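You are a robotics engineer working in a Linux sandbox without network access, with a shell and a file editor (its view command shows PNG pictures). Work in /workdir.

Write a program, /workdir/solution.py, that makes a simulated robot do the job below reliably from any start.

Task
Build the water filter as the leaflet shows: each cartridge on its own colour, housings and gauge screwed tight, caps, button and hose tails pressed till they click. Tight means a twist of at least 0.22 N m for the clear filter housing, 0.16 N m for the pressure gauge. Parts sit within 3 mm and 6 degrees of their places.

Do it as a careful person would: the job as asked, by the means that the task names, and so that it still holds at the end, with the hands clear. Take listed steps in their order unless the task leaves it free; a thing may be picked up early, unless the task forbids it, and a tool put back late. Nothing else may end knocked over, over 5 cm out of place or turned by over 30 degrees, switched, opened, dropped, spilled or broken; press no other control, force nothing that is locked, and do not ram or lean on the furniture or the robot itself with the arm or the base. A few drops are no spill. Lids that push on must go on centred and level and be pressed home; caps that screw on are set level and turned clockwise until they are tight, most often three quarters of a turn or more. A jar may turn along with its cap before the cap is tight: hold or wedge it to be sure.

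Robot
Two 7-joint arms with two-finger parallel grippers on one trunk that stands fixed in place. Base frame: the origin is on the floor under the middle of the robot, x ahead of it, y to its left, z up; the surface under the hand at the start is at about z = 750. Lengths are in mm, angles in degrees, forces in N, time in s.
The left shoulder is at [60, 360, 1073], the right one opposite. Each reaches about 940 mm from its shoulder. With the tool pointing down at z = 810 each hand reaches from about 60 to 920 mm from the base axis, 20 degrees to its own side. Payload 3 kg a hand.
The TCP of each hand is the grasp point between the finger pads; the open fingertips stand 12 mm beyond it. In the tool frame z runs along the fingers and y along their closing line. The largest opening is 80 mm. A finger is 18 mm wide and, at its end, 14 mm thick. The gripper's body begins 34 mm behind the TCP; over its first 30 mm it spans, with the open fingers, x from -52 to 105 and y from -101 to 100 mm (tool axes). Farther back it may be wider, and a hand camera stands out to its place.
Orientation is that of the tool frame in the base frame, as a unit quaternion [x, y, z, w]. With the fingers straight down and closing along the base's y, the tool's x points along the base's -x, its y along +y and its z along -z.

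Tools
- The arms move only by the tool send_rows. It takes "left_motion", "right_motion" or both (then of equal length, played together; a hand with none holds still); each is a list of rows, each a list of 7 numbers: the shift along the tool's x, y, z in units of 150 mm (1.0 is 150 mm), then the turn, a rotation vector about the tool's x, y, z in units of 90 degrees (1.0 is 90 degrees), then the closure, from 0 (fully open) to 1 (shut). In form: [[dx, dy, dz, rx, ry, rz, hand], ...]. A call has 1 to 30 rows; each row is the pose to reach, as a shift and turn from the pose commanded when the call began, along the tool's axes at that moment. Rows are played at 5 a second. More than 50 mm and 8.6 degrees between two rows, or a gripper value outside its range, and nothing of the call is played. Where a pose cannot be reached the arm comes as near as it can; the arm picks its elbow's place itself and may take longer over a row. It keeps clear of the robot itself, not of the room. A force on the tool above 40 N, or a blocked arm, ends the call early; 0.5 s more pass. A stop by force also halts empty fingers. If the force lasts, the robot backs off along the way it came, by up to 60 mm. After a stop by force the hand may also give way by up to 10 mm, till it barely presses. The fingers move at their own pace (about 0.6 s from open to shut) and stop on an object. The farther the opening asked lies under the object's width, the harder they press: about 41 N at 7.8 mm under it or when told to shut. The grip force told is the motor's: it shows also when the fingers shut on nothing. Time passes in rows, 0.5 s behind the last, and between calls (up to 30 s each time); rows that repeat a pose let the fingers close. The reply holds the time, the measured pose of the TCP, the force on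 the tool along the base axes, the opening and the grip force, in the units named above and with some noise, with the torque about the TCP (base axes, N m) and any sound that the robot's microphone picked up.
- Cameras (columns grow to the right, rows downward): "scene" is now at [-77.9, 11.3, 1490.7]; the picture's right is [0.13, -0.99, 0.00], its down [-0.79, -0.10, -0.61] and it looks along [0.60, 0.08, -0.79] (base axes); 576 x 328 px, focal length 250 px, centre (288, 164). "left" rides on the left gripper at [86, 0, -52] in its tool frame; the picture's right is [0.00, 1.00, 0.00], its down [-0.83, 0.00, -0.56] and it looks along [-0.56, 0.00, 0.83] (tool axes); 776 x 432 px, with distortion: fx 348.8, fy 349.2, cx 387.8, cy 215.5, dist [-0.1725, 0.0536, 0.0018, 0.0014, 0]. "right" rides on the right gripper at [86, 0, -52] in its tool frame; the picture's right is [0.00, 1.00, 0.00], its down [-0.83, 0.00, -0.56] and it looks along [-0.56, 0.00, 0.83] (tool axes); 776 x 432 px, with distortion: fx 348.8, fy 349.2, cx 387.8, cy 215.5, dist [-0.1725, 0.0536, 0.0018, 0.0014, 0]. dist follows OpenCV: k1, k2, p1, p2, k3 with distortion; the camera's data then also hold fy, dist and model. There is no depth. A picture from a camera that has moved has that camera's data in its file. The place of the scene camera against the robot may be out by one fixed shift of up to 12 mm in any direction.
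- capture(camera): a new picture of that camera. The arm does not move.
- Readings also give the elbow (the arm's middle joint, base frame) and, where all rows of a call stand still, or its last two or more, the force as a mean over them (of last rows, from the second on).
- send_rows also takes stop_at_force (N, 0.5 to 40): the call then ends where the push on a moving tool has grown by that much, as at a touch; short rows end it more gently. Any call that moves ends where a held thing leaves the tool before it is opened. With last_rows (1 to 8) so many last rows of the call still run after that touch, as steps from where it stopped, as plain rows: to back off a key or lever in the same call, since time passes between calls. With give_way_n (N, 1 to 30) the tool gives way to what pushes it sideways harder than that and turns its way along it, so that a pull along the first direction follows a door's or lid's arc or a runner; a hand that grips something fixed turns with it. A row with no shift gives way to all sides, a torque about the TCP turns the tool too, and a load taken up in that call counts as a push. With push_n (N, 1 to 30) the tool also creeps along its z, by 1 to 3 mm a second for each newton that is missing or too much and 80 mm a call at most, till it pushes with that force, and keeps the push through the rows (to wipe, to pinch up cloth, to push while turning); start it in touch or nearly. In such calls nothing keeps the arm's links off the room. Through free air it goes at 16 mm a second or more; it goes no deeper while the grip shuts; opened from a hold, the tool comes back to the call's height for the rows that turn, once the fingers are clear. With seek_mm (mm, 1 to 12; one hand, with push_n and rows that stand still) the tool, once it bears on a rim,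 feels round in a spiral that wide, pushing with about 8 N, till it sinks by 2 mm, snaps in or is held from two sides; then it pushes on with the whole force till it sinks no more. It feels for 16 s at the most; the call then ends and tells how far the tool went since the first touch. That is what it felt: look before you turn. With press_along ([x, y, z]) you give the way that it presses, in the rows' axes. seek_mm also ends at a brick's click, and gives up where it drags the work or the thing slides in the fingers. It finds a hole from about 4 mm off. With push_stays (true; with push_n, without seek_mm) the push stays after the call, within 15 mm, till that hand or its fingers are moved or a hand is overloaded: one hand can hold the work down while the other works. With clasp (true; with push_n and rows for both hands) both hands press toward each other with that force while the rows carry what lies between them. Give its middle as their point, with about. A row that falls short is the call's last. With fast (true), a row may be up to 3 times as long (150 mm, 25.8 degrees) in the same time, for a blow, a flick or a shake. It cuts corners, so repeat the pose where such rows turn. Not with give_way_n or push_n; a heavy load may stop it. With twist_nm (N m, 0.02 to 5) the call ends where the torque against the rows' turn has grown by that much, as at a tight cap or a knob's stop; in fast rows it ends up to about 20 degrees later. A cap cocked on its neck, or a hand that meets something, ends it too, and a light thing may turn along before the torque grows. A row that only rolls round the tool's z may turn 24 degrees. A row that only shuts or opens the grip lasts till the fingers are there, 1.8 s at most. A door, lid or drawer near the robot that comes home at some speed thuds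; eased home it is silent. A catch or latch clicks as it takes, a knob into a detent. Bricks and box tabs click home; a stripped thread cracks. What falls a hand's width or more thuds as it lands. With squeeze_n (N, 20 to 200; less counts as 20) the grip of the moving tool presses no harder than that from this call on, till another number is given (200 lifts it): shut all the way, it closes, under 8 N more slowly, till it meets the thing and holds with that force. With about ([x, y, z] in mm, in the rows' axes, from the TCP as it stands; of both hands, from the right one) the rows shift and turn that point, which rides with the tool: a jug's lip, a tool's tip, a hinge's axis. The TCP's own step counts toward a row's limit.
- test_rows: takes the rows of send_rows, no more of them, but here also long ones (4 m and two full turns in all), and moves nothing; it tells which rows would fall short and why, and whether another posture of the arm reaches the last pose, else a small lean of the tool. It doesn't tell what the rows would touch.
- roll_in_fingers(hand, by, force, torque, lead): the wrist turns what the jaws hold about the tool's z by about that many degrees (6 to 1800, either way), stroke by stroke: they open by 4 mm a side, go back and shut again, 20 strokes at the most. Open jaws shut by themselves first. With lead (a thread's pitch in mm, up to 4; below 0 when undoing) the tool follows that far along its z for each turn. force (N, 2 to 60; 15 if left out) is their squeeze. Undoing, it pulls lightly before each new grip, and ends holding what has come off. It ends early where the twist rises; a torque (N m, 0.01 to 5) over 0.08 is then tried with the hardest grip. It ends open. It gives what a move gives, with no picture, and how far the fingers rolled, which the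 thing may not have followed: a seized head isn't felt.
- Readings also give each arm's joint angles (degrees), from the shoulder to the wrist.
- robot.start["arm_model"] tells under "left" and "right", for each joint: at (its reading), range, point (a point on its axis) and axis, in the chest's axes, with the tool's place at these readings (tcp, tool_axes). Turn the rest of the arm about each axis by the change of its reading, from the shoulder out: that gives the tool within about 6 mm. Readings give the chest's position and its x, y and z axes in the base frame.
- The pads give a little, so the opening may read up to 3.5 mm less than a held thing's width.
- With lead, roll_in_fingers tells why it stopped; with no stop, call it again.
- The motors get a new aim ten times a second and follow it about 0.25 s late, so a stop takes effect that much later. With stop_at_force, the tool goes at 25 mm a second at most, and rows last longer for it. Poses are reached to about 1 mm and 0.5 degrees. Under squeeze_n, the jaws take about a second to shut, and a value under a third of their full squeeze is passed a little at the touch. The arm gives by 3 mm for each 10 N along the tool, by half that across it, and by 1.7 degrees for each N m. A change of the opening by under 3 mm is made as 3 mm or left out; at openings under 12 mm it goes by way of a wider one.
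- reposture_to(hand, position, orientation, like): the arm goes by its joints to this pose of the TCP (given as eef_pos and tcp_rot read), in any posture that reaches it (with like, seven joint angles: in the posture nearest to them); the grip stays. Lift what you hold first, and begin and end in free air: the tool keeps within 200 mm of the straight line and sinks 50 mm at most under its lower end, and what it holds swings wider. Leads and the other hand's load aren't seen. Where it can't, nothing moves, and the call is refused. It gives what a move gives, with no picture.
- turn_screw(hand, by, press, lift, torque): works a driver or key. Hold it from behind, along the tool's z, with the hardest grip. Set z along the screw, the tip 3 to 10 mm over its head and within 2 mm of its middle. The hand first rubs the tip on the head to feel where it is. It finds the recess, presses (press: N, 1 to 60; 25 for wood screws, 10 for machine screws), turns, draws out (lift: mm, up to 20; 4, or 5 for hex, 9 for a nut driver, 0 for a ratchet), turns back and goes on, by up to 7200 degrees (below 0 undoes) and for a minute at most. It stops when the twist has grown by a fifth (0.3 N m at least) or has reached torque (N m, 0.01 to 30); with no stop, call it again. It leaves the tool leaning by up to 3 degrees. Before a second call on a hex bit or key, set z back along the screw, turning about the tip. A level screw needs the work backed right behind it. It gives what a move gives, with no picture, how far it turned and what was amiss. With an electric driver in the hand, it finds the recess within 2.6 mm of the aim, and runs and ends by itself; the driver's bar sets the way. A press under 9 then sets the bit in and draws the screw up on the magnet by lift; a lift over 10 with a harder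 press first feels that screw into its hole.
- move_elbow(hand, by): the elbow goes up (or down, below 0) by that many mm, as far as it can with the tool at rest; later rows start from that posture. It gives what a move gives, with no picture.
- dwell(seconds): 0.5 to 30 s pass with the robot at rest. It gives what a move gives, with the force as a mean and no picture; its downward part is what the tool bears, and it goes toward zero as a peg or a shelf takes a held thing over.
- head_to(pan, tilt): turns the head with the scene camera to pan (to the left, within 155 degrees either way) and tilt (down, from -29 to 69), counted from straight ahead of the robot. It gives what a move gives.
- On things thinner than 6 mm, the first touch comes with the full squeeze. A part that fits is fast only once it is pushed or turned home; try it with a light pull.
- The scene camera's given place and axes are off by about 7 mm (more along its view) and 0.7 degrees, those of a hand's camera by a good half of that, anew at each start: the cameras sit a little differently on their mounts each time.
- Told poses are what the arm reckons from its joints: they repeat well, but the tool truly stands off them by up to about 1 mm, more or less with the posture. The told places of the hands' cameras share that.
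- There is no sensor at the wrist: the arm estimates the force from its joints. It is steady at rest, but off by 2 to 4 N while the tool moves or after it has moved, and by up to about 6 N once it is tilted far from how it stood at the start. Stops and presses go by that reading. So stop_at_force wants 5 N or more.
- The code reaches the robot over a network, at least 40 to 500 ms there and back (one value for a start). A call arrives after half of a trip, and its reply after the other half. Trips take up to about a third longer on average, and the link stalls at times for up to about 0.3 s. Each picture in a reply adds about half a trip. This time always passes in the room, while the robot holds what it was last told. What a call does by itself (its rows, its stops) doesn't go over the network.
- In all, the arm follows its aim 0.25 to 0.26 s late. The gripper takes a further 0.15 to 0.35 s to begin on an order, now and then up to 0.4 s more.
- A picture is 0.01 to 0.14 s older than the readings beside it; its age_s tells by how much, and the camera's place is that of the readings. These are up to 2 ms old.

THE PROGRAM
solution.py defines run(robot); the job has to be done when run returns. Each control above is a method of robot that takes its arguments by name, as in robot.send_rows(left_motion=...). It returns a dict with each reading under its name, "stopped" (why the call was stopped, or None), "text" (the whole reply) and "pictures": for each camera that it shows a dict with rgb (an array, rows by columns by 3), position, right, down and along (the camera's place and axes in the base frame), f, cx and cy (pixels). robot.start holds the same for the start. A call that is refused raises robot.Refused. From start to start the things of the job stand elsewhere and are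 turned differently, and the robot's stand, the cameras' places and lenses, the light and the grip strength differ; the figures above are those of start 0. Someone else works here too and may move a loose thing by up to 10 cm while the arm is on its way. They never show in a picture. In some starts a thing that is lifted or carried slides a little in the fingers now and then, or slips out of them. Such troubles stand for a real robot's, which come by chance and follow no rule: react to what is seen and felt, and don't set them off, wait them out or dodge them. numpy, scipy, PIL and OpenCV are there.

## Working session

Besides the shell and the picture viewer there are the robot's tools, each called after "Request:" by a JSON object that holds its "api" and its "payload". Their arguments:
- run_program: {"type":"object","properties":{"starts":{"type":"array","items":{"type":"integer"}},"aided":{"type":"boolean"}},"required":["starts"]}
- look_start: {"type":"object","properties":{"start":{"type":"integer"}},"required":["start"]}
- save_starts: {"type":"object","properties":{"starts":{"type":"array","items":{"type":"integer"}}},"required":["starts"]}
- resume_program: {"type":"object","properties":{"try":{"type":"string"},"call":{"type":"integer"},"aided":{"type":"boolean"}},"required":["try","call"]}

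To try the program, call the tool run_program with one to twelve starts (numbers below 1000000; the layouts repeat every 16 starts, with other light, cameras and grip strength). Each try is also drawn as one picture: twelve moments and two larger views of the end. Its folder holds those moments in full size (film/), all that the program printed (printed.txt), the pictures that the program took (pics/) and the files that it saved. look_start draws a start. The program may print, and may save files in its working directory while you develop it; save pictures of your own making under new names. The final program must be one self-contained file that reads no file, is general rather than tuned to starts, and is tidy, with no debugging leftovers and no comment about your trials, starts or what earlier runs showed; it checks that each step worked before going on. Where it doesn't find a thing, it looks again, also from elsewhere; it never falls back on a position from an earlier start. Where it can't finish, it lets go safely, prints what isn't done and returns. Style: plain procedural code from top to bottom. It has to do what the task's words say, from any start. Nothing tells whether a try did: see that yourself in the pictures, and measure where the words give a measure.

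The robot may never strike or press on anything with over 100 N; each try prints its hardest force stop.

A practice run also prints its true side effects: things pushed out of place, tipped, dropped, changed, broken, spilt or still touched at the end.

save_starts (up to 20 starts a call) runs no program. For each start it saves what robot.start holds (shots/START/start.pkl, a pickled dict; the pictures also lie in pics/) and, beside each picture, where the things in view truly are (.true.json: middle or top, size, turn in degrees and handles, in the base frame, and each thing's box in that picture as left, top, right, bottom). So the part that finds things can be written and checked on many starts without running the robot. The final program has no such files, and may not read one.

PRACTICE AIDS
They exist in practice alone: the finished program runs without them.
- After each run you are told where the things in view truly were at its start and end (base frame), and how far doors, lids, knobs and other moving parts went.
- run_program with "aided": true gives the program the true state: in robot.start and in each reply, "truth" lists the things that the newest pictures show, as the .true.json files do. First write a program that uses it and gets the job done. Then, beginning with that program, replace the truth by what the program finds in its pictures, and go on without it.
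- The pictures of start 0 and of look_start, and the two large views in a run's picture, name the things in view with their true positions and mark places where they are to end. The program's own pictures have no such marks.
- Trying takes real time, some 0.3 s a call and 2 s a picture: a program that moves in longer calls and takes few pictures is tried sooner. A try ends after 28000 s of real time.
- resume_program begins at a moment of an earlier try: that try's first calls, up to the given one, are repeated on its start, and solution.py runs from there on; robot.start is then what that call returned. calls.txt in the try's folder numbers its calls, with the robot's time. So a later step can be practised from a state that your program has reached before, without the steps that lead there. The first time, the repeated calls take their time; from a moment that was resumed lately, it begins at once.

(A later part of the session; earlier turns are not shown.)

```bash
cd /workdir; ls; wc -l src/*.py *.py
```

```text
__pycache__
dev0.py
e1.py
e2.py
e2h.py
e3.py
ld.py
mk.sh
mont.py
pics
runs
shots
sol.py
solution.py
src
start0
t1.py
t10.py
t11.py
t2.py
t3.py
t4.py
t5.py
t6.py
t7.py
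t8.py
t9.py
v
    63 src/a_head.py
    57 src/b_kin.py
    84 src/c_move.py
   170 src/d_cam.py
    22 src/dev.py
    97 src/e_model.py
   146 src/f_fit.py
   134 src/g_find.py
    44 dev0.py
    28 e1.py
    54 e2.py
    27 e2h.py
    67 e3.py
    36 ld.py
    14 mont.py
   486 sol.py
   553 solution.py
    19 t1.py
    25 t10.py
    33 t11.py
    29 t2.py
    15 t3.py
    34 t4.py
     6 t5.py
    56 t6.py
    20 t7.py
    14 t8.py
    33 t9.py
  2366 total
```

```bash
cd /workdir; cat src/a_head.py src/b_kin.py src/c_move.py src/d_cam.py
```

```text
import cv2
import numpy as np
from scipy.optimize import least_squares
from scipy.spatial.transform import Rotation

HANDS = ("left", "right")
OTHER = {"left": "right", "right": "left"}
SIDE = {"left": 1.0, "right": -1.0}
UP = np.array([0.0, 0.0, 1.0])
DOWN = np.diag([-1.0, 1.0, -1.0])           # fingers down, camera towards the robot

S = {}                                      # the robot, its last readings and all that is known of the bench


class Trouble(Exception):
    """A step did not go as planned."""


# ---------------------------------------------------------------- geometry

def unit(v):
    v = np.asarray(v, float)
    return v / np.maximum(np.linalg.norm(v, axis=-1, keepdims=True), 1e-9)


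def turn(axis, degrees):
    return Rotation.from_rotvec(unit(axis) * np.radians(degrees)).as_matrix()


def rotvec(matrix):
    return Rotation.from_matrix(matrix).as_rotvec(degrees=True)


def from_rotvec(degrees):
    return Rotation.from_rotvec(np.array(degrees, float), degrees=True).as_matrix()


def angle_between(a, b):
    return float(np.degrees(np.arccos(np.clip(unit(a) @ unit(b), -1, 1))))


def heading(degrees):
    a = np.radians(degrees)
    return np.stack([np.cos(a), np.sin(a), np.zeros_like(a)], -1)


def frame(z, x):
    """The axes with this z, and with x as near to the given one as can be."""
    z = unit(z)
    y = unit(np.cross(z, x))
    return np.stack([np.cross(y, z), y, z], -1)


def tool_down(yaw, lean=0.0):
    """The tool pointing down, turned by yaw; lean tips the camera's view towards straight down."""
    return turn(UP, yaw) @ turn([0, 1, 0], lean) @ DOWN


def swing(a, b):
    """The shortest turn that takes direction a to direction b."""
    axis = np.cross(a, b)
    return turn(axis, angle_between(a, b)) if np.linalg.norm(axis) > 1e-7 else np.eye(3)


# ---------------------------------------------------------------- arm kinematics

def forward(hand, q):
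    """For joint angles (n, 7): the TCPs, the tool axes, and a point on each joint and its axis."""
    model = S["arms"][hand]
    q = np.radians(np.atleast_2d(q) - model["at"])
    rot, shift = np.tile(np.eye(3), (len(q), 1, 1)), np.tile(S["chest"], (len(q), 1))
    points, axes = [], []
    for j in range(7):
        point, axis = model["point"][j], unit(model["axis"][j])
        points.append(rot @ point + shift)
        axes.append(rot @ axis)
        k = np.cross(np.eye(3), axis)
        rot = rot @ (np.eye(3) + np.sin(q[:, j, None, None]) * k + (1 - np.cos(q[:, j, None, None])) * (k @ k))
        shift = points[-1] - rot @ point
    return rot @ model["tcp"] + shift, rot @ model["tool_axes"].T, np.stack(points, 1), np.stack(axes, 1)


def inverse(hand, p, rot, q, relax=True, rounds=45):
    """Joint angles for the poses (n), starting at q, and how far each posture keeps from the joints' ends."""
    low, high = S["arms"][hand]["range"].T
    p, rot = np.reshape(p, (-1, 3)), np.reshape(rot, (-1, 3, 3))
    q = np.array(np.broadcast_to(q, (len(p), 7)), float)
    for step in range(rounds + 1):
        tcp, tool, points, axes = forward(hand, q)
        miss = np.hstack([(p - tcp) / 300, Rotation.from_matrix(rot @ tool.transpose(0, 2, 1)).as_rotvec()])
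        if step == rounds:
            break
        jac = np.concatenate([np.cross(axes, tcp[:, None] - points) / 300, axes], 2)
        solver = jac @ np.linalg.inv(jac.transpose(0, 2, 1) @ jac + 4e-4 * np.eye(6))
        drift = np.zeros_like(q)
        if relax and step < rounds - 6:
            drift = 0.25 * (np.exp((low - q) / 18) - np.exp((q - high) / 18))
            drift[:, 2] -= 0.12 * np.radians(q[:, 2])
        miss = miss - np.einsum("nji,nj->ni", jac, drift)
        change = np.degrees(drift + np.einsum("nji,ni->nj", solver, miss))
        change /= np.maximum(1, np.abs(change).max(1, keepdims=True) / 15)
        q = np.clip(q + change, low + 1, high - 1)
    room = np.minimum(q - low, high - q)
    room[:, 3] = np.minimum(room[:, 3], q[:, 3] - 32)
    return q, np.where(np.linalg.norm(miss, axis=1) < 0.004, room.min(1), -1.0)


def postures(hand, p, rot):
    """The easiest elbow-up posture for each pose, and its room from the joints' ends (below 0: out of reach)."""
    p, rot = np.reshape(p, (-1, 3)), np.reshape(rot, (-1, 3, 3))
    low, high = S["arms"][hand]["range"][6]
    bearing = np.degrees(np.arctan2(p[:, 1] - 360 * SIDE[hand], p[:, 0] - 60))
    seed = np.tile([0.0, 5, 0, 120, 0, 60, 0], (len(p), 1))
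    seed[:, 0] = -SIDE[hand] * bearing
    _, tool, _, _ = forward(hand, seed)
    rest = Rotation.from_matrix(tool.transpose(0, 2, 1) @ rot).as_quat()
    roll = SIDE[hand] * -np.degrees(2 * np.arctan2(rest[:, 2], rest[:, 3]))
    seed[:, 6] = np.clip((roll - (low + high) / 2 + 180) % 360 - 180 + (low + high) / 2, low + 5, high - 5)
    return inverse(hand, p, rot, seed)


# ---------------------------------------------------------------- moving

def call(name, **arguments):
    try:
        reply = getattr(S["robot"], name)(**arguments)
    except S["robot"].Refused as refusal:
        raise Trouble(f"{name} was refused: {refusal}")
    if "left_eef_pos" in reply:
        S["reading"] = reply
    trace_call(name, arguments, reply)  #DEV
    return reply


def reading(hand, what):
    return np.array(S["reading"][f"{hand}_{what}"], float)


def tool_pose(hand):
    return reading(hand, "eef_pos"), Rotation.from_quat(reading(hand, "tcp_rot")).as_matrix()


def aimed_pose(hand):
    """The pose that rows count from: the last one asked for if the arm got there, else where it stands."""
    p, rot = tool_pose(hand)
    aim = S["aim"].get(hand)
    if aim is not None and np.linalg.norm(aim[0] - p) < 2.5 and np.linalg.norm(rotvec(aim[1] @ rot.T)) < 1.2:
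        return aim
    return p, rot


def send(hand, poses, **options):
    """Play these poses (base frame) as rows."""
    p0, rot0 = aimed_pose(hand)
    closure = float(np.clip(1 - S["gap"][hand] / 80, 0, 1))
    rows = [[*map(float, rot0.T @ (p - p0) / 150), *map(float, rotvec(rot0.T @ rot) / 90), closure] for p, rot in poses]
    reply = call("send_rows", **{hand + "_motion": rows}, **options)
    S["aim"][hand] = None if reply["stopped"] or "push_n" in options else poses[-1]
    return reply


def line(start, end, step=40.0):
    """Poses along the straight way from start to end."""
    (p0, rot0), (p1, rot1) = start, end
    w = rotvec(rot1 @ rot0.T)
    n = int(max(np.linalg.norm(p1 - p0) / step, np.linalg.norm(w) / 8)) + 1
    return [(p0 + (p1 - p0) * i / n, from_rotvec(w * i / n) @ rot0) for i in range(1, n + 1)]


def move(hand, p, rot=None, step=40.0, settle=0, **options):
    """Go straight to a pose."""
    start = aimed_pose(hand)
    poses = line(start, (np.array(p, float), start[1] if rot is None else rot), step)
    poses += poses[-1:] * settle
    for i in range(0, len(poses), 30):
        reply = send(hand, poses[i:i + 30], **options)
        if reply["stopped"]:
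            break
    return reply


def grip(hand, gap, squeeze=200):
    S["gap"][hand] = gap
    send(hand, [aimed_pose(hand)], squeeze_n=squeeze)
    return float(reading(hand, "opening"))


def go_joints(hand, p, rot, q):
    reply = call("reposture_to", hand=hand, position=[float(v) for v in p],
                 orientation=[float(v) for v in Rotation.from_matrix(rot).as_quat()], like=[float(v) for v in q])
    S["aim"][hand] = None if reply["stopped"] else (np.array(p, float), rot)
    return reply


def begin(robot):
    start = robot.start
    S.update(robot=robot, reading=start, aim={}, gap={hand: 80.0 for hand in HANDS}, fix={}, mount={},
             chest=np.array(start["chest position"], float),
             arms={hand: {k: np.array(v) for k, v in start["arm_model"][hand].items()} for hand in HANDS})

    for hand in HANDS:
        picture, (p, rot) = start["pictures"][hand], tool_pose(hand)
        S["mount"][hand] = (rot.T @ (np.array(picture["position"]) - p),
                            rot.T @ np.array([picture[k] for k in ("right", "down", "along")]).T)

# ---------------------------------------------------------------- cameras

def make_view(picture, hand=None):
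    """A picture with its camera. For a hand camera the tool's pose at the moment of the picture is kept."""
    view = dict(hand=hand, rgb=picture["rgb"], smooth=cv2.GaussianBlur(picture["rgb"].astype(np.float32), (0, 0), 0.7),
                told=np.array(picture["position"], float),
                told_axes=Rotation.from_matrix(np.array([picture[k] for k in ("right", "down", "along")]).T).as_matrix(),
                focal=np.array([picture["f"], picture.get("fy", picture["f"])]),
                centre=np.array([picture["cx"], picture["cy"]]) - 0.5,
                dist=np.array(picture.get("dist", np.zeros(5)), float))
    if hand:
        place, axes = S["mount"][hand]
        view["tool_axes"] = view["told_axes"] @ axes.T
        view["tcp"] = view["told"] - view["tool_axes"] @ place
        view["gap"] = float(reading(hand, "opening"))
    return correct(view, S["fix"].get(hand, np.zeros(6)))


def correct(view, fix):
    """Shift (mm) and turn (degrees) the camera from its told place, in its own axes."""
    view["eye"] = view["told"] + view["told_axes"] @ fix[:3]
    view["axes"] = view["told_axes"] @ from_rotvec(fix[3:])
    return view


def project(view, points):
    """Pixels of points (..., 3); what is behind the camera or far aside gets a place outside the picture."""
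    c = (points - view["eye"]) @ view["axes"]
    z = np.maximum(c[..., 2], 1e-3)
    x, y = np.clip(c[..., 0] / z, -3, 3), np.clip(c[..., 1] / z, -3, 3)
    k1, k2, p1, p2, _ = view["dist"]
    r2 = x * x + y * y
    bend = 1 + k1 * r2 + k2 * r2 * r2
    return np.stack([x * bend + 2 * p1 * x * y + p2 * (r2 + 2 * x * x),
                     y * bend + p1 * (r2 + 2 * y * y) + 2 * p2 * x * y], -1) * view["focal"] + view["centre"]


def in_picture(view, px, border=4):
    return ((px > border) & (px < np.array(view["rgb"].shape[1::-1]) - 1 - border)).all(-1)


def camera_rays(view, pixels):
    k = np.array([[view["focal"][0], 0, view["centre"][0]], [0, view["focal"][1], view["centre"][1]], [0, 0, 1]])
    flat = cv2.undistortPointsIter(np.array(pixels, float).reshape(-1, 1, 2), k, view["dist"], None, None,
                                   (cv2.TERM_CRITERIA_COUNT, 25, 0))[:, 0]
    return unit(np.hstack([flat, np.ones((len(flat), 1))]))


def rays(view, pixels):
    return camera_rays(view, pixels) @ view["axes"].T


def on_level(view, pixels, z):
    """Where the pixels' rays meet the level z."""
    d = rays(view, pixels)
    return view["eye"] + d * ((z - view["eye"][2]) / np.minimum(d[:, 2], -1e-3))[:, None]


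def meet(eye_a, ray_a, eye_b, ray_b):
    """For pairs of rays: their miss as an angle, and the point where they come closest."""
    normal, span = np.cross(ray_a, ray_b), eye_b - eye_a
    size = np.maximum((normal * normal).sum(-1), 1e-9)
    far_a, far_b = (np.cross(span, ray_b) * normal).sum(-1) / size, (np.cross(span, ray_a) * normal).sum(-1) / size
    miss = (span * normal).sum(-1) / np.sqrt(size) / np.maximum(np.hypot(far_a, far_b), 50)
    return miss, (eye_a + ray_a * far_a[:, None] + eye_b + ray_b * far_b[:, None]) / 2


def matched_rays(views):
    """Features seen in two pictures: the numbers of the pictures and the rays in the cameras' axes."""
    sift, found = cv2.SIFT_create(1500, contrastThreshold=0.012, enable_precise_upscale=True), []
    for view in views:
        keys, looks = sift.detectAndCompute(cv2.cvtColor(view["rgb"], cv2.COLOR_RGB2GRAY), None)
        keep = [i for i, key in enumerate(keys) if key.size < 14]
        found.append((camera_rays(view, [keys[i].pt for i in keep]), looks[keep]))
    pairs = []
    for i, a in enumerate(views):
        for j, b in enumerate(views[:i]):
            if np.linalg.norm(a["eye"] - b["eye"]) < 40:
                continue
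            best = cv2.BFMatcher().knnMatch(found[i][1], found[j][1], k=2)
            good = np.array([(m.queryIdx, m.trainIdx) for m, n in best if m.distance < 0.75 * n.distance], int).reshape(-1, 2)
            ray_a, ray_b = found[i][0][good[:, 0]], found[j][0][good[:, 1]]
            miss, points = meet(a["eye"], ray_a @ a["axes"].T, b["eye"], ray_b @ b["axes"].T)
            keep = (np.abs(miss) < 0.035) & (points[:, 2] > 700) & (points[:, 2] < np.minimum(a["eye"], b["eye"])[2] - 90)
            keep &= ((ray_a @ a["axes"].T) * (ray_b @ b["axes"].T)).sum(1) < 0.99
            pairs += [(i, j, *ra, *rb) for ra, rb in zip(ray_a[keep], ray_b[keep])]
    pairs = np.array(pairs).reshape(-1, 8)
    return pairs[:, 0].astype(int), pairs[:, 1].astype(int), pairs[:, 2:5], pairs[:, 5:]


def sample(image, pixels):
    pixels = np.asarray(pixels, np.float32)
    flat = pixels.reshape(-1, 2)
    flat = np.pad(flat, ((0, -len(flat) % 512 or 512 * (len(flat) == 0)), (0, 0))).reshape(-1, 512, 2)
    values = cv2.remap(image, flat, None, cv2.INTER_LINEAR, borderMode=cv2.BORDER_REPLICATE)
    return values.reshape((-1,) + image.shape[2:])[:pixels.size // 2].reshape(pixels.shape[:-1] + image.shape[2:])


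def edge_pixels(view, edges):
    """Pixels and outward normals of edge points, each given as (point, step along the edge, step outward)."""
    px = project(view, edges)
    normal = unit(px[:, 1] - px[:, 0])[:, ::-1] * [1, -1]
    return px[:, 0], normal * np.sign(((px[:, 2] - px[:, 0]) * normal).sum(1))[:, None]


def pad_edges(view):
    """The four edges of each black finger pad that the hand's own camera sees well."""
    along, edges = np.linspace(0, 1, 8)[:, None], []
    for side in (-1, 1):
        for a, b, out in (((8.34, 9.41, -3.6), (8.34, 9.41, 7.9), (0, 1, 0)), ((6.3, 8.06, -5.56), (-6.3, 8.06, -5.56), (0, 1, 0)),
                          ((8.34, 2.5, 9.94), (8.34, 7.9, 9.94), (0, 0, 1)), ((-8.34, 1.5, -5.56), (-8.34, 6.6, -5.56), (-1, 0, 0))):
            p = np.array(a) * (1 - along) + np.array(b) * along + [0, view["gap"] / 2, 0]
            edges.append(np.stack([p, p + 0.02 * (np.array(b) - a), p + 0.3 * np.array(out)], 1) * [1, side, 1])
    return edge_pixels(view, view["tcp"] + np.concatenate(edges) @ view["tool_axes"].T)


def find_pads(views):
    """Where the pads' edges are in the mean of one hand's pictures, in which all but the fingers is blurred."""
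    grey = cv2.GaussianBlur(np.mean([view["rgb"].mean(2) for view in views], 0).astype(np.float32) + 1, (0, 0), 1)
    shifts = np.stack(np.meshgrid(np.arange(-45, 46.0), np.arange(-45, 46.0)), -1).reshape(-1, 1, 2)
    steps, found = np.arange(-7, 7.01, 0.25), []
    for px, normal in zip(*(np.split(a, 2) for a in pad_edges(views[0]))):
        bright = lambda out: np.log(sample(grey, px + shifts + out * normal))
        px = px + shifts[(np.minimum(bright(2.5) - bright(-2.5), 0.7) - 0.5 * bright(-4)).mean(1).argmax()]
        profile = sample(grey, px[:, None] + normal[:, None] * steps[:, None])
        found.append(px + normal * peak_centre(profile[:, 4:] - profile[:, :-4], steps[2:-2])[:, None])
    return np.concatenate(found)


def peak_centre(strength, steps, best=None):
    """For each row, the middle of its highest (or the given) peak."""
    best = strength.argmax(1) if best is None else best
    weight = np.maximum(strength - 0.6 * strength[np.arange(len(best)), best, None], 0) + 1e-9
    weight = weight * (np.abs(steps - steps[best, None]) < 2.1)
    return (weight * steps).sum(1) / weight.sum(1)


def calibrate(views):
    """Find how the hand cameras really sit, from features seen in several pictures and from the finger pads."""
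    i, j, ray_a, ray_b = matched_rays(views)
    told, axes = np.array([v["told"] for v in views]), np.array([v["told_axes"] for v in views])
    hand_of = np.array([HANDS.index(v["hand"]) for v in views])
    own = [[v for v in views if v["hand"] == hand] for hand in HANDS]
    pads = [find_pads(group) for group in own]

    def misses(x):
        fixes = x[:12].reshape(2, 6)[hand_of] + x[12:].reshape(-1, 6)
        eyes, turned = told + np.einsum("nij,nj->ni", axes, fixes[:, :3]), axes @ from_rotvec(fixes[:, 3:])
        miss, points = meet(eyes[i], np.einsum("nij,nj->ni", turned[i], ray_a), eyes[j], np.einsum("nij,nj->ni", turned[j], ray_b))
        rows = [350 * miss]
        for group, found, fix in zip(own, pads, x[:12].reshape(2, 6)):
            px, normal = pad_edges(correct(group[0], fix))
            rows.append(((found - px) * normal).sum(1))
        return np.concatenate(rows), points

    spread = np.r_[np.tile([3, 3, 4, 0.3, 0.3, 0.3], 2), np.tile([0.3, 0.3, 0.3, 0.03, 0.03, 0.03], len(views))]
    x = np.zeros(len(spread))
    for n, scale in enumerate((15, 10, 6, 4, 3, 2, 1.5, 1, 0.7, 0.7, 0.7, 0.7)):
        miss, points = misses(x)
        if n % 4 == 0:
            jac = np.stack([(misses(x + 0.05 * e)[0] - miss) / 0.05 for e in np.eye(len(x))], 1)
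        weight = 1 / (scale ** 2 + miss ** 2)
        x -= np.linalg.solve(jac.T @ (jac * weight[:, None]) + np.diag(spread ** -2), jac.T @ (weight * miss) + x / spread ** 2)
    for group, hand, fix in zip(own, HANDS, x[:12].reshape(2, 6)):
        S["fix"][hand] = fix
        for view in group:
            correct(view, fix)
    return points[np.abs(miss[:len(i)]) < 0.7]
```

```bash
cd /workdir; cat src/e_model.py src/f_fit.py
```

```text
# ---------------------------------------------------------------- the things' shapes

TABLE_Z, MAT_Z = 750.0, 757.0
# Round parts, from the socket up, as tubes: colour, inner radius, outer radius, from, to.
SHAPES = {
    "button": [("yellow", 0, 10, 0, 17)],
    "tail": [("brass", 0, 9, 0, 17), ("brass", 0, 5.3, 17, 36)],
    "gauge": [("steel", 0, 19, 12, 28.8), ("white", 0, 17.3, 28.8, 29), ("brass", 0, 10.5, 0, 12)],
    "ring": [("red", 23, 28, 0, 5)],
    "cap": [("green", 0, 13, 0, 14)],
    "housing": [("white", 0, 18.5, 136, 152), ("white", 22.5, 27, 0, 12), ("clear", 0, 25.3, 12, 136)],
}
COLOURS = ("white", "black", "orange")
for colour in COLOURS:
    SHAPES[colour] = [(colour, 0, 16, 3, 97), ("steel", 0, 5, 97, 106), ("steel", 0, 16.3, 0, 3)]
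# The base in its own axes: half length, half width, corner radius and height of the slab, and what stands on it.
HALF_X, HALF_Y, CORNER, SLAB = 134.5, 65.5, 19.0, 30.0
BOSSES = {"white": (-84.0, 20.0), "black": (0.0, 20.0), "orange": (84.0, 20.0)}
PEGS = {"in": (-105.0, -42.0), "gauge": (-42.0, -42.0), "button": (42.0, -42.0), "out": (105.0, -42.0)}
BOSS_TOP, SPIGOT_TOP, PEG_TOP = 46.0, 66.0, 40.0


def new_thing(kind, p, rot):
    """A thing: p is the middle of its foot or socket, and the last column of rot is its axis."""
    return dict(kind=kind, p=np.array(p, float), rot=np.array(rot, float), state="loose")


def height_of(kind):
    return max(tube[-1] for tube in own_tubes(kind))


def middle(thing):
    return thing["p"] + thing["rot"][:, 2] * height_of(thing["kind"]) / 2


def own_tubes(kind):
    """Colour, x, y, inner radius, outer radius, from, to."""
    if kind != "base":
        return [(c, 0, 0, *sizes) for c, *sizes in SHAPES[kind]]
    tubes = [("blue", x * (HALF_X - CORNER), y * (HALF_Y - CORNER), 0, CORNER, 1, SLAB) for x in (-1, 1) for y in (-1, 1)]
    for colour, (x, y) in BOSSES.items():
        tubes += [("white", x, y, 0, 21.5, SLAB, BOSS_TOP - 0.2), (colour, x, y, 0, 18, BOSS_TOP - 0.2, BOSS_TOP),
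                  (colour, x, y, 0, 5.7, BOSS_TOP, SPIGOT_TOP)]
    return tubes + [({"gauge": "brass", "button": "white"}.get(name, "steel"), x, y, 0, 3.7, SLAB, PEG_TOP)
                    for name, (x, y) in PEGS.items()]


def lowest(thing):
    axis = thing["rot"][:, 2]
    return thing["p"][2] + min(min(z0 * axis[2], z1 * axis[2]) - outer * np.hypot(*axis[:2])
                               for _, _, _, _, outer, z0, z1 in own_tubes(thing["kind"]))


def finger_boxes(gap):
    """Lower and upper corners in the tool's axes."""
    half = gap / 2
    boxes = [((-9, half, -6), (9, half + 14.5, 12)), ((-10, half + 8, -14), (10, half + 21, -5)),
             ((-11, half + 11, -34), (11, half + 27, -14))]
    return boxes + [((a[0], -b[1], a[2]), (b[0], -a[1], b[2])) for a, b in boxes]


def solids(things):
    """The opaque tubes (colour, foot, axis, radii, length) and boxes (colour, place, axes, corners) of these things."""
    tubes, boxes = [], []
    for thing in things:
        p, rot = thing["p"], thing["rot"]
        tubes += [(c, p + rot @ (x, y, z0), rot[:, 2], inner, outer, z1 - z0)
                  for c, x, y, inner, outer, z0, z1 in own_tubes(thing["kind"]) if c != "clear"]
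        if thing["kind"] == "base":
            boxes += [("blue", p, rot, (-x, -y, 1), (x, y, SLAB)) for x, y in ((HALF_X, HALF_Y - CORNER), (HALF_X - CORNER, HALF_Y))]
    return tubes, boxes


def cast(eye, targets, tubes, boxes):
    """For rays from the eye through the targets: the number of the first solid met (-1: none) and how far it is."""
    d, far = unit(targets - eye), [np.full((len(targets), 1), 1e6)]
    with np.errstate(invalid="ignore", divide="ignore"):
        if tubes:
            foot, axis, inner, outer, length = (np.array(column) for column in list(zip(*tubes))[1:])
            o = eye - foot
            oz, dz = (o * axis).sum(1), d @ axis.T
            a, b, c = 1 - dz * dz + 1e-14, d @ o.T - oz * dz, (o * o).sum(1) - oz * oz
            root, hole = np.sqrt(b * b - a * (c - outer ** 2)), np.sqrt(b * b - a * (c - inner ** 2))
            enter = np.maximum((-b - root) / a, np.minimum(-oz / dz, (length - oz) / dz))
            leave = np.minimum((-b + root) / a, np.maximum(-oz / dz, (length - oz) / dz))
            enter = np.where((enter > (-b - hole) / a) & (enter < (-b + hole) / a), (-b + hole) / a, enter)
            far.append(np.where((enter < leave) & (enter > 0), enter, np.inf))
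        if boxes:
            p, rot, low, high = (np.array(column, float) for column in list(zip(*boxes))[1:])
            o, e = np.einsum("bi,bij->jb", eye - p, rot)[:, None], d @ rot.transpose(2, 1, 0)
            one, two = (low.T[:, None] - o) / e, (high.T[:, None] - o) / e
            enter, leave = np.minimum(one, two).max(0), np.maximum(one, two).min(0)
            far.append(np.where((enter < leave) & (enter > 0), enter, np.inf))
    far = np.hstack(far)
    return far.argmin(1) - 1, far.min(1)


# ---------------------------------------------------------------- fitting shapes to pictures

# Bounds of log(red / green), log(green / blue) and log(brightness), with the mat as the measure of the light.
TINTS = {
    "blue": (-1.3, -0.2, -1.1, -0.28, -1.5, 1.2), "green": (-1.5, -0.25, 0.2, 1.5, -1.5, 1.2),
    "red": (0.7, 2.0, -0.2, 0.45, -1.5, 1.2), "orange": (0.38, 0.9, 0.45, 1.8, -1.2, 1.2),
    "yellow": (0.0, 0.37, 0.58, 2.6, -1.0, 1.2), "brass": (0.0, 0.47, 0.58, 2.4, -1.3, 1.2),
    "white": (-0.06, 0.18, -0.12, 0.22, -0.05, 1.5), "black": (-0.1, 0.25, -0.2, 0.25, -3.0, -0.55),
    "steel": (-0.15, 0.2, -0.15, 0.3, -0.7, 1.2), "mat": (-0.22, 0.0, -0.2, 0.08, -0.9, 0.45),
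}
SOFTNESS = np.array([0.1, 0.12, 0.3])


def tints_at(view, px):
    rgb = sample(view["smooth"], px) * S["gain"].get(view["hand"], 1.0) + 6
    return np.log(np.stack([rgb[..., 0] / rgb[..., 1], rgb[..., 1] / rgb[..., 2], rgb.mean(-1) / 96], -1))


def likeness(tints, bounds):
    bounds = np.asarray(bounds)
    return np.clip((np.minimum(tints - bounds[..., ::2], bounds[..., 1::2] - tints) / SOFTNESS).min(-1) + 0.5, 0, 1)


def balance(views, spot):
    """Set each camera's gains so that the mat round this spot gets its usual colour."""
    points = spot + np.stack(np.meshgrid(np.arange(-120, 60, 6), np.arange(-300, 330, 6), 0), -1).reshape(-1, 3)
    for hand in {view["hand"] for view in views}:
        rgb = np.concatenate([sample(view["smooth"], project(view, points))[in_picture(view, project(view, points))]
                              for view in views if view["hand"] == hand]) + 1
        grey = np.abs(np.log(rgb[:, 0] / rgb[:, 2]) + 0.2) < 0.35
        S["gain"][hand] = np.array([80, 90, 100]) / np.median(rgb[grey] if grey.any() else rgb, 0)


def screens(view, things):
    """The solids that may hide something from this camera: the things and its own fingers."""
    tubes, boxes = solids(things)
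    if view["hand"]:
        boxes += [("finger", view["tcp"], view["tool_axes"], np.subtract(a, 1.0), np.add(b, 1.0)) for a, b in finger_boxes(view["gap"])]
    return tubes, boxes


def edge_points(eye, tubes, boxes):
    """Points on the rims and sides of solids, with the edge's direction and the solid's number."""
    points, along, owner = [], [], []
    for n, (_, foot, axis, inner, outer, length) in enumerate(tubes):
        toward, side, _ = frame(axis, eye - foot + 1e-3).T
        for radius in (inner, outer)[inner == 0:]:
            angle = np.linspace(0, 2 * np.pi, int(10 + radius), endpoint=False)[:, None] + 0.1
            for z in (0, length)[length < 1:]:
                points.append(foot + axis * z + radius * (toward * np.cos(angle) + side * np.sin(angle)))
                along.append(side * np.cos(angle) - toward * np.sin(angle))
        steps, lean = np.arange(2, length - 1, 2.5 + length / 25)[:, None], min(outer / abs((eye - foot) @ toward), 1)
        for sign in (-1, 1):
            points.append(foot + axis * steps + outer * (toward * lean + side * sign * np.sqrt(1 - lean ** 2)))
            along.append(axis + 0 * steps)
        owner += [n] * (sum(map(len, points)) - len(owner))
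    for n, (_, p, rot, low, high) in enumerate(boxes):
        k = int(high[0] == HALF_X)
        steps = np.arange(low[k] + 4, high[k], 9.0)[:, None]
        for across in (low[1 - k], high[1 - k]):
            for z in (low[2], high[2]):
                points.append(p + rot[:, k] * steps + rot[:, 1 - k] * across + rot[:, 2] * z)
                along.append(rot[:, k] + 0 * steps)
        owner += [n - len(boxes)] * (sum(map(len, points)) - len(owner))
    return np.concatenate(points), np.concatenate(along), np.array(owner)


def outline(view, group, hiding):
    """The group's edges that this camera sees between two colours: points, outward normals, colours and solids."""
    tubes, boxes = solids(group)
    points, along, owner = edge_points(view["eye"], tubes, boxes)
    keep = in_picture(view, project(view, points), 6)
    points, along, owner = points[keep], along[keep], owner[keep]
    tubes, boxes = tubes + hiding[0], hiding[1] + boxes
    owner = owner % (len(tubes) + len(boxes))
    colours = np.array([solid[0] for solid in tubes + boxes] + ["none"])
    far, normal = np.linalg.norm(points - view["eye"], axis=1), unit(np.cross(along, points - view["eye"]))
    aside = normal * (far / view["focal"][0])[:, None]
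    met, depth = cast(view["eye"], np.concatenate([points + k * aside for k in (-0.4, 0.4, -2.5, 2.5)]), tubes, boxes)
    met, depth = met.reshape(4, -1), depth.reshape(4, -1)
    flip = met[0] != owner
    met, normal = np.where(flip, met[[1, 0, 3, 2]], met), np.where(flip[:, None], -normal, normal)
    seen = colours[met]
    keep = (met[0] == owner) & (seen[0] != seen[1]) & (depth[:2].min(0) > far - 6) & (seen[2:] != "finger").all(0)
    keep &= (seen[2] == seen[0]) & (seen[3] == seen[1]) & (seen[0] != "steel")
    return points[keep], normal[keep], seen[0][keep], owner[keep]


def measure(view, points, normal, colours, reach):
    """For each edge point: how far out (mm) the picture has the edge, px per mm there, and how well it shows (0 to 1)."""
    px = project(view, points)
    out = project(view, points + normal) - px
    scale, steps = np.linalg.norm(out, axis=1), np.arange(-reach - 2, reach + 2.1, 0.5)
    line_px = px[:, None] + (out / scale[:, None])[:, None] * steps[:, None]
    like = likeness(tints_at(view, line_px), np.array([TINTS[c] for c in colours])[:, None])
    rgb = sample(view["smooth"], line_px)
    slope = np.linalg.norm(rgb[:, 5:-3] - rgb[:, 3:-5], axis=-1)
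    contrast = np.linalg.norm(rgb[:, 6:-2] - rgb[:, 2:-6], axis=-1) / (np.linalg.norm(rgb[:, 4:-4], axis=-1) + 20)
    fits = (0.15 + like[:, :-8]) * (1.15 - like[:, 8:]) / 1.32
    worth = np.minimum(contrast, 0.25) * 4 * fits
    steps, rows = steps[4:-4], np.arange(len(px))
    best = (worth * np.exp(-0.5 * (steps / reach) ** 2) * (slope + 1) ** 0.3).argmax(1)
    best = np.where(np.abs(steps - steps[best, None]) < 1.1, slope, 0).argmax(1)
    return peak_centre(slope, steps, best) / scale, scale, worth[rows, best]


def others(group, view):
    """The solids in front of which or behind which the group may lie in this view."""
    centre = middle(group[0]) - view["eye"]
    span = lambda thing: np.degrees((height_of(thing["kind"]) / 2 + (125 if thing["kind"] == "base" else 30))
                                    / np.linalg.norm(middle(thing) - view["eye"]))
    return screens(view, [thing for thing in S["things"] if thing["state"] != "lost" and not any(thing is own for own in group)
                          and angle_between(middle(thing) - view["eye"], centre) < span(thing) + span(group[0])])


def shift_group(group, pivot, shift, rot):
    for thing in group:
        thing["p"], thing["rot"] = pivot + shift + rot @ (thing["p"] - pivot), rot @ thing["rot"]


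def fit(group, views, spread, axes=np.eye(3), reaches=(8, 5, 3, 2, 2)):
    """Move the group as one so that its edges lie on the pictures' edges. The spread (mm and degrees, in these axes)
    tells how far it may be from where it is thought to be. Gives the share of edges found and their number."""
    hiding, whole = [others(group, view) for view in views], np.zeros(6)
    both = np.kron(np.eye(2), axes)
    prior = both @ np.diag(np.array(spread, float) ** -2) @ both.T
    for reach in reaches:
        pivot, rows = middle(group[0]), []
        for view, screen in zip(views, hiding):
            points, normal, colours, _ = outline(view, group, screen)
            if len(points):
                out, scale, worth = measure(view, points, normal, colours, reach)
                jac = np.hstack([normal, np.radians(np.cross(points - pivot, normal))])
                rows.append(np.column_stack([jac * scale[:, None], out * scale, worth]))
        if not rows:
            return 0.0, 0
        rows, step = np.concatenate(rows), np.zeros(6)
        jac, miss, worth = rows[:, :6], rows[:, 6], rows[:, 7]
        for width in (1.0, 0.6, 0.4, 0.3):
            weight = worth / (1 + ((miss - jac @ step) / (width * reach)) ** 2) ** 2
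            step = np.linalg.solve(jac.T @ (jac * weight[:, None]) + prior, jac.T @ (weight * miss) - prior @ whole)
        shift_group(group, pivot, step[:3], from_rotvec(step[3:]))
        whole += step
    return float(np.mean(worth * np.exp(-0.5 * (miss - jac @ step) ** 2))), len(rows)
```

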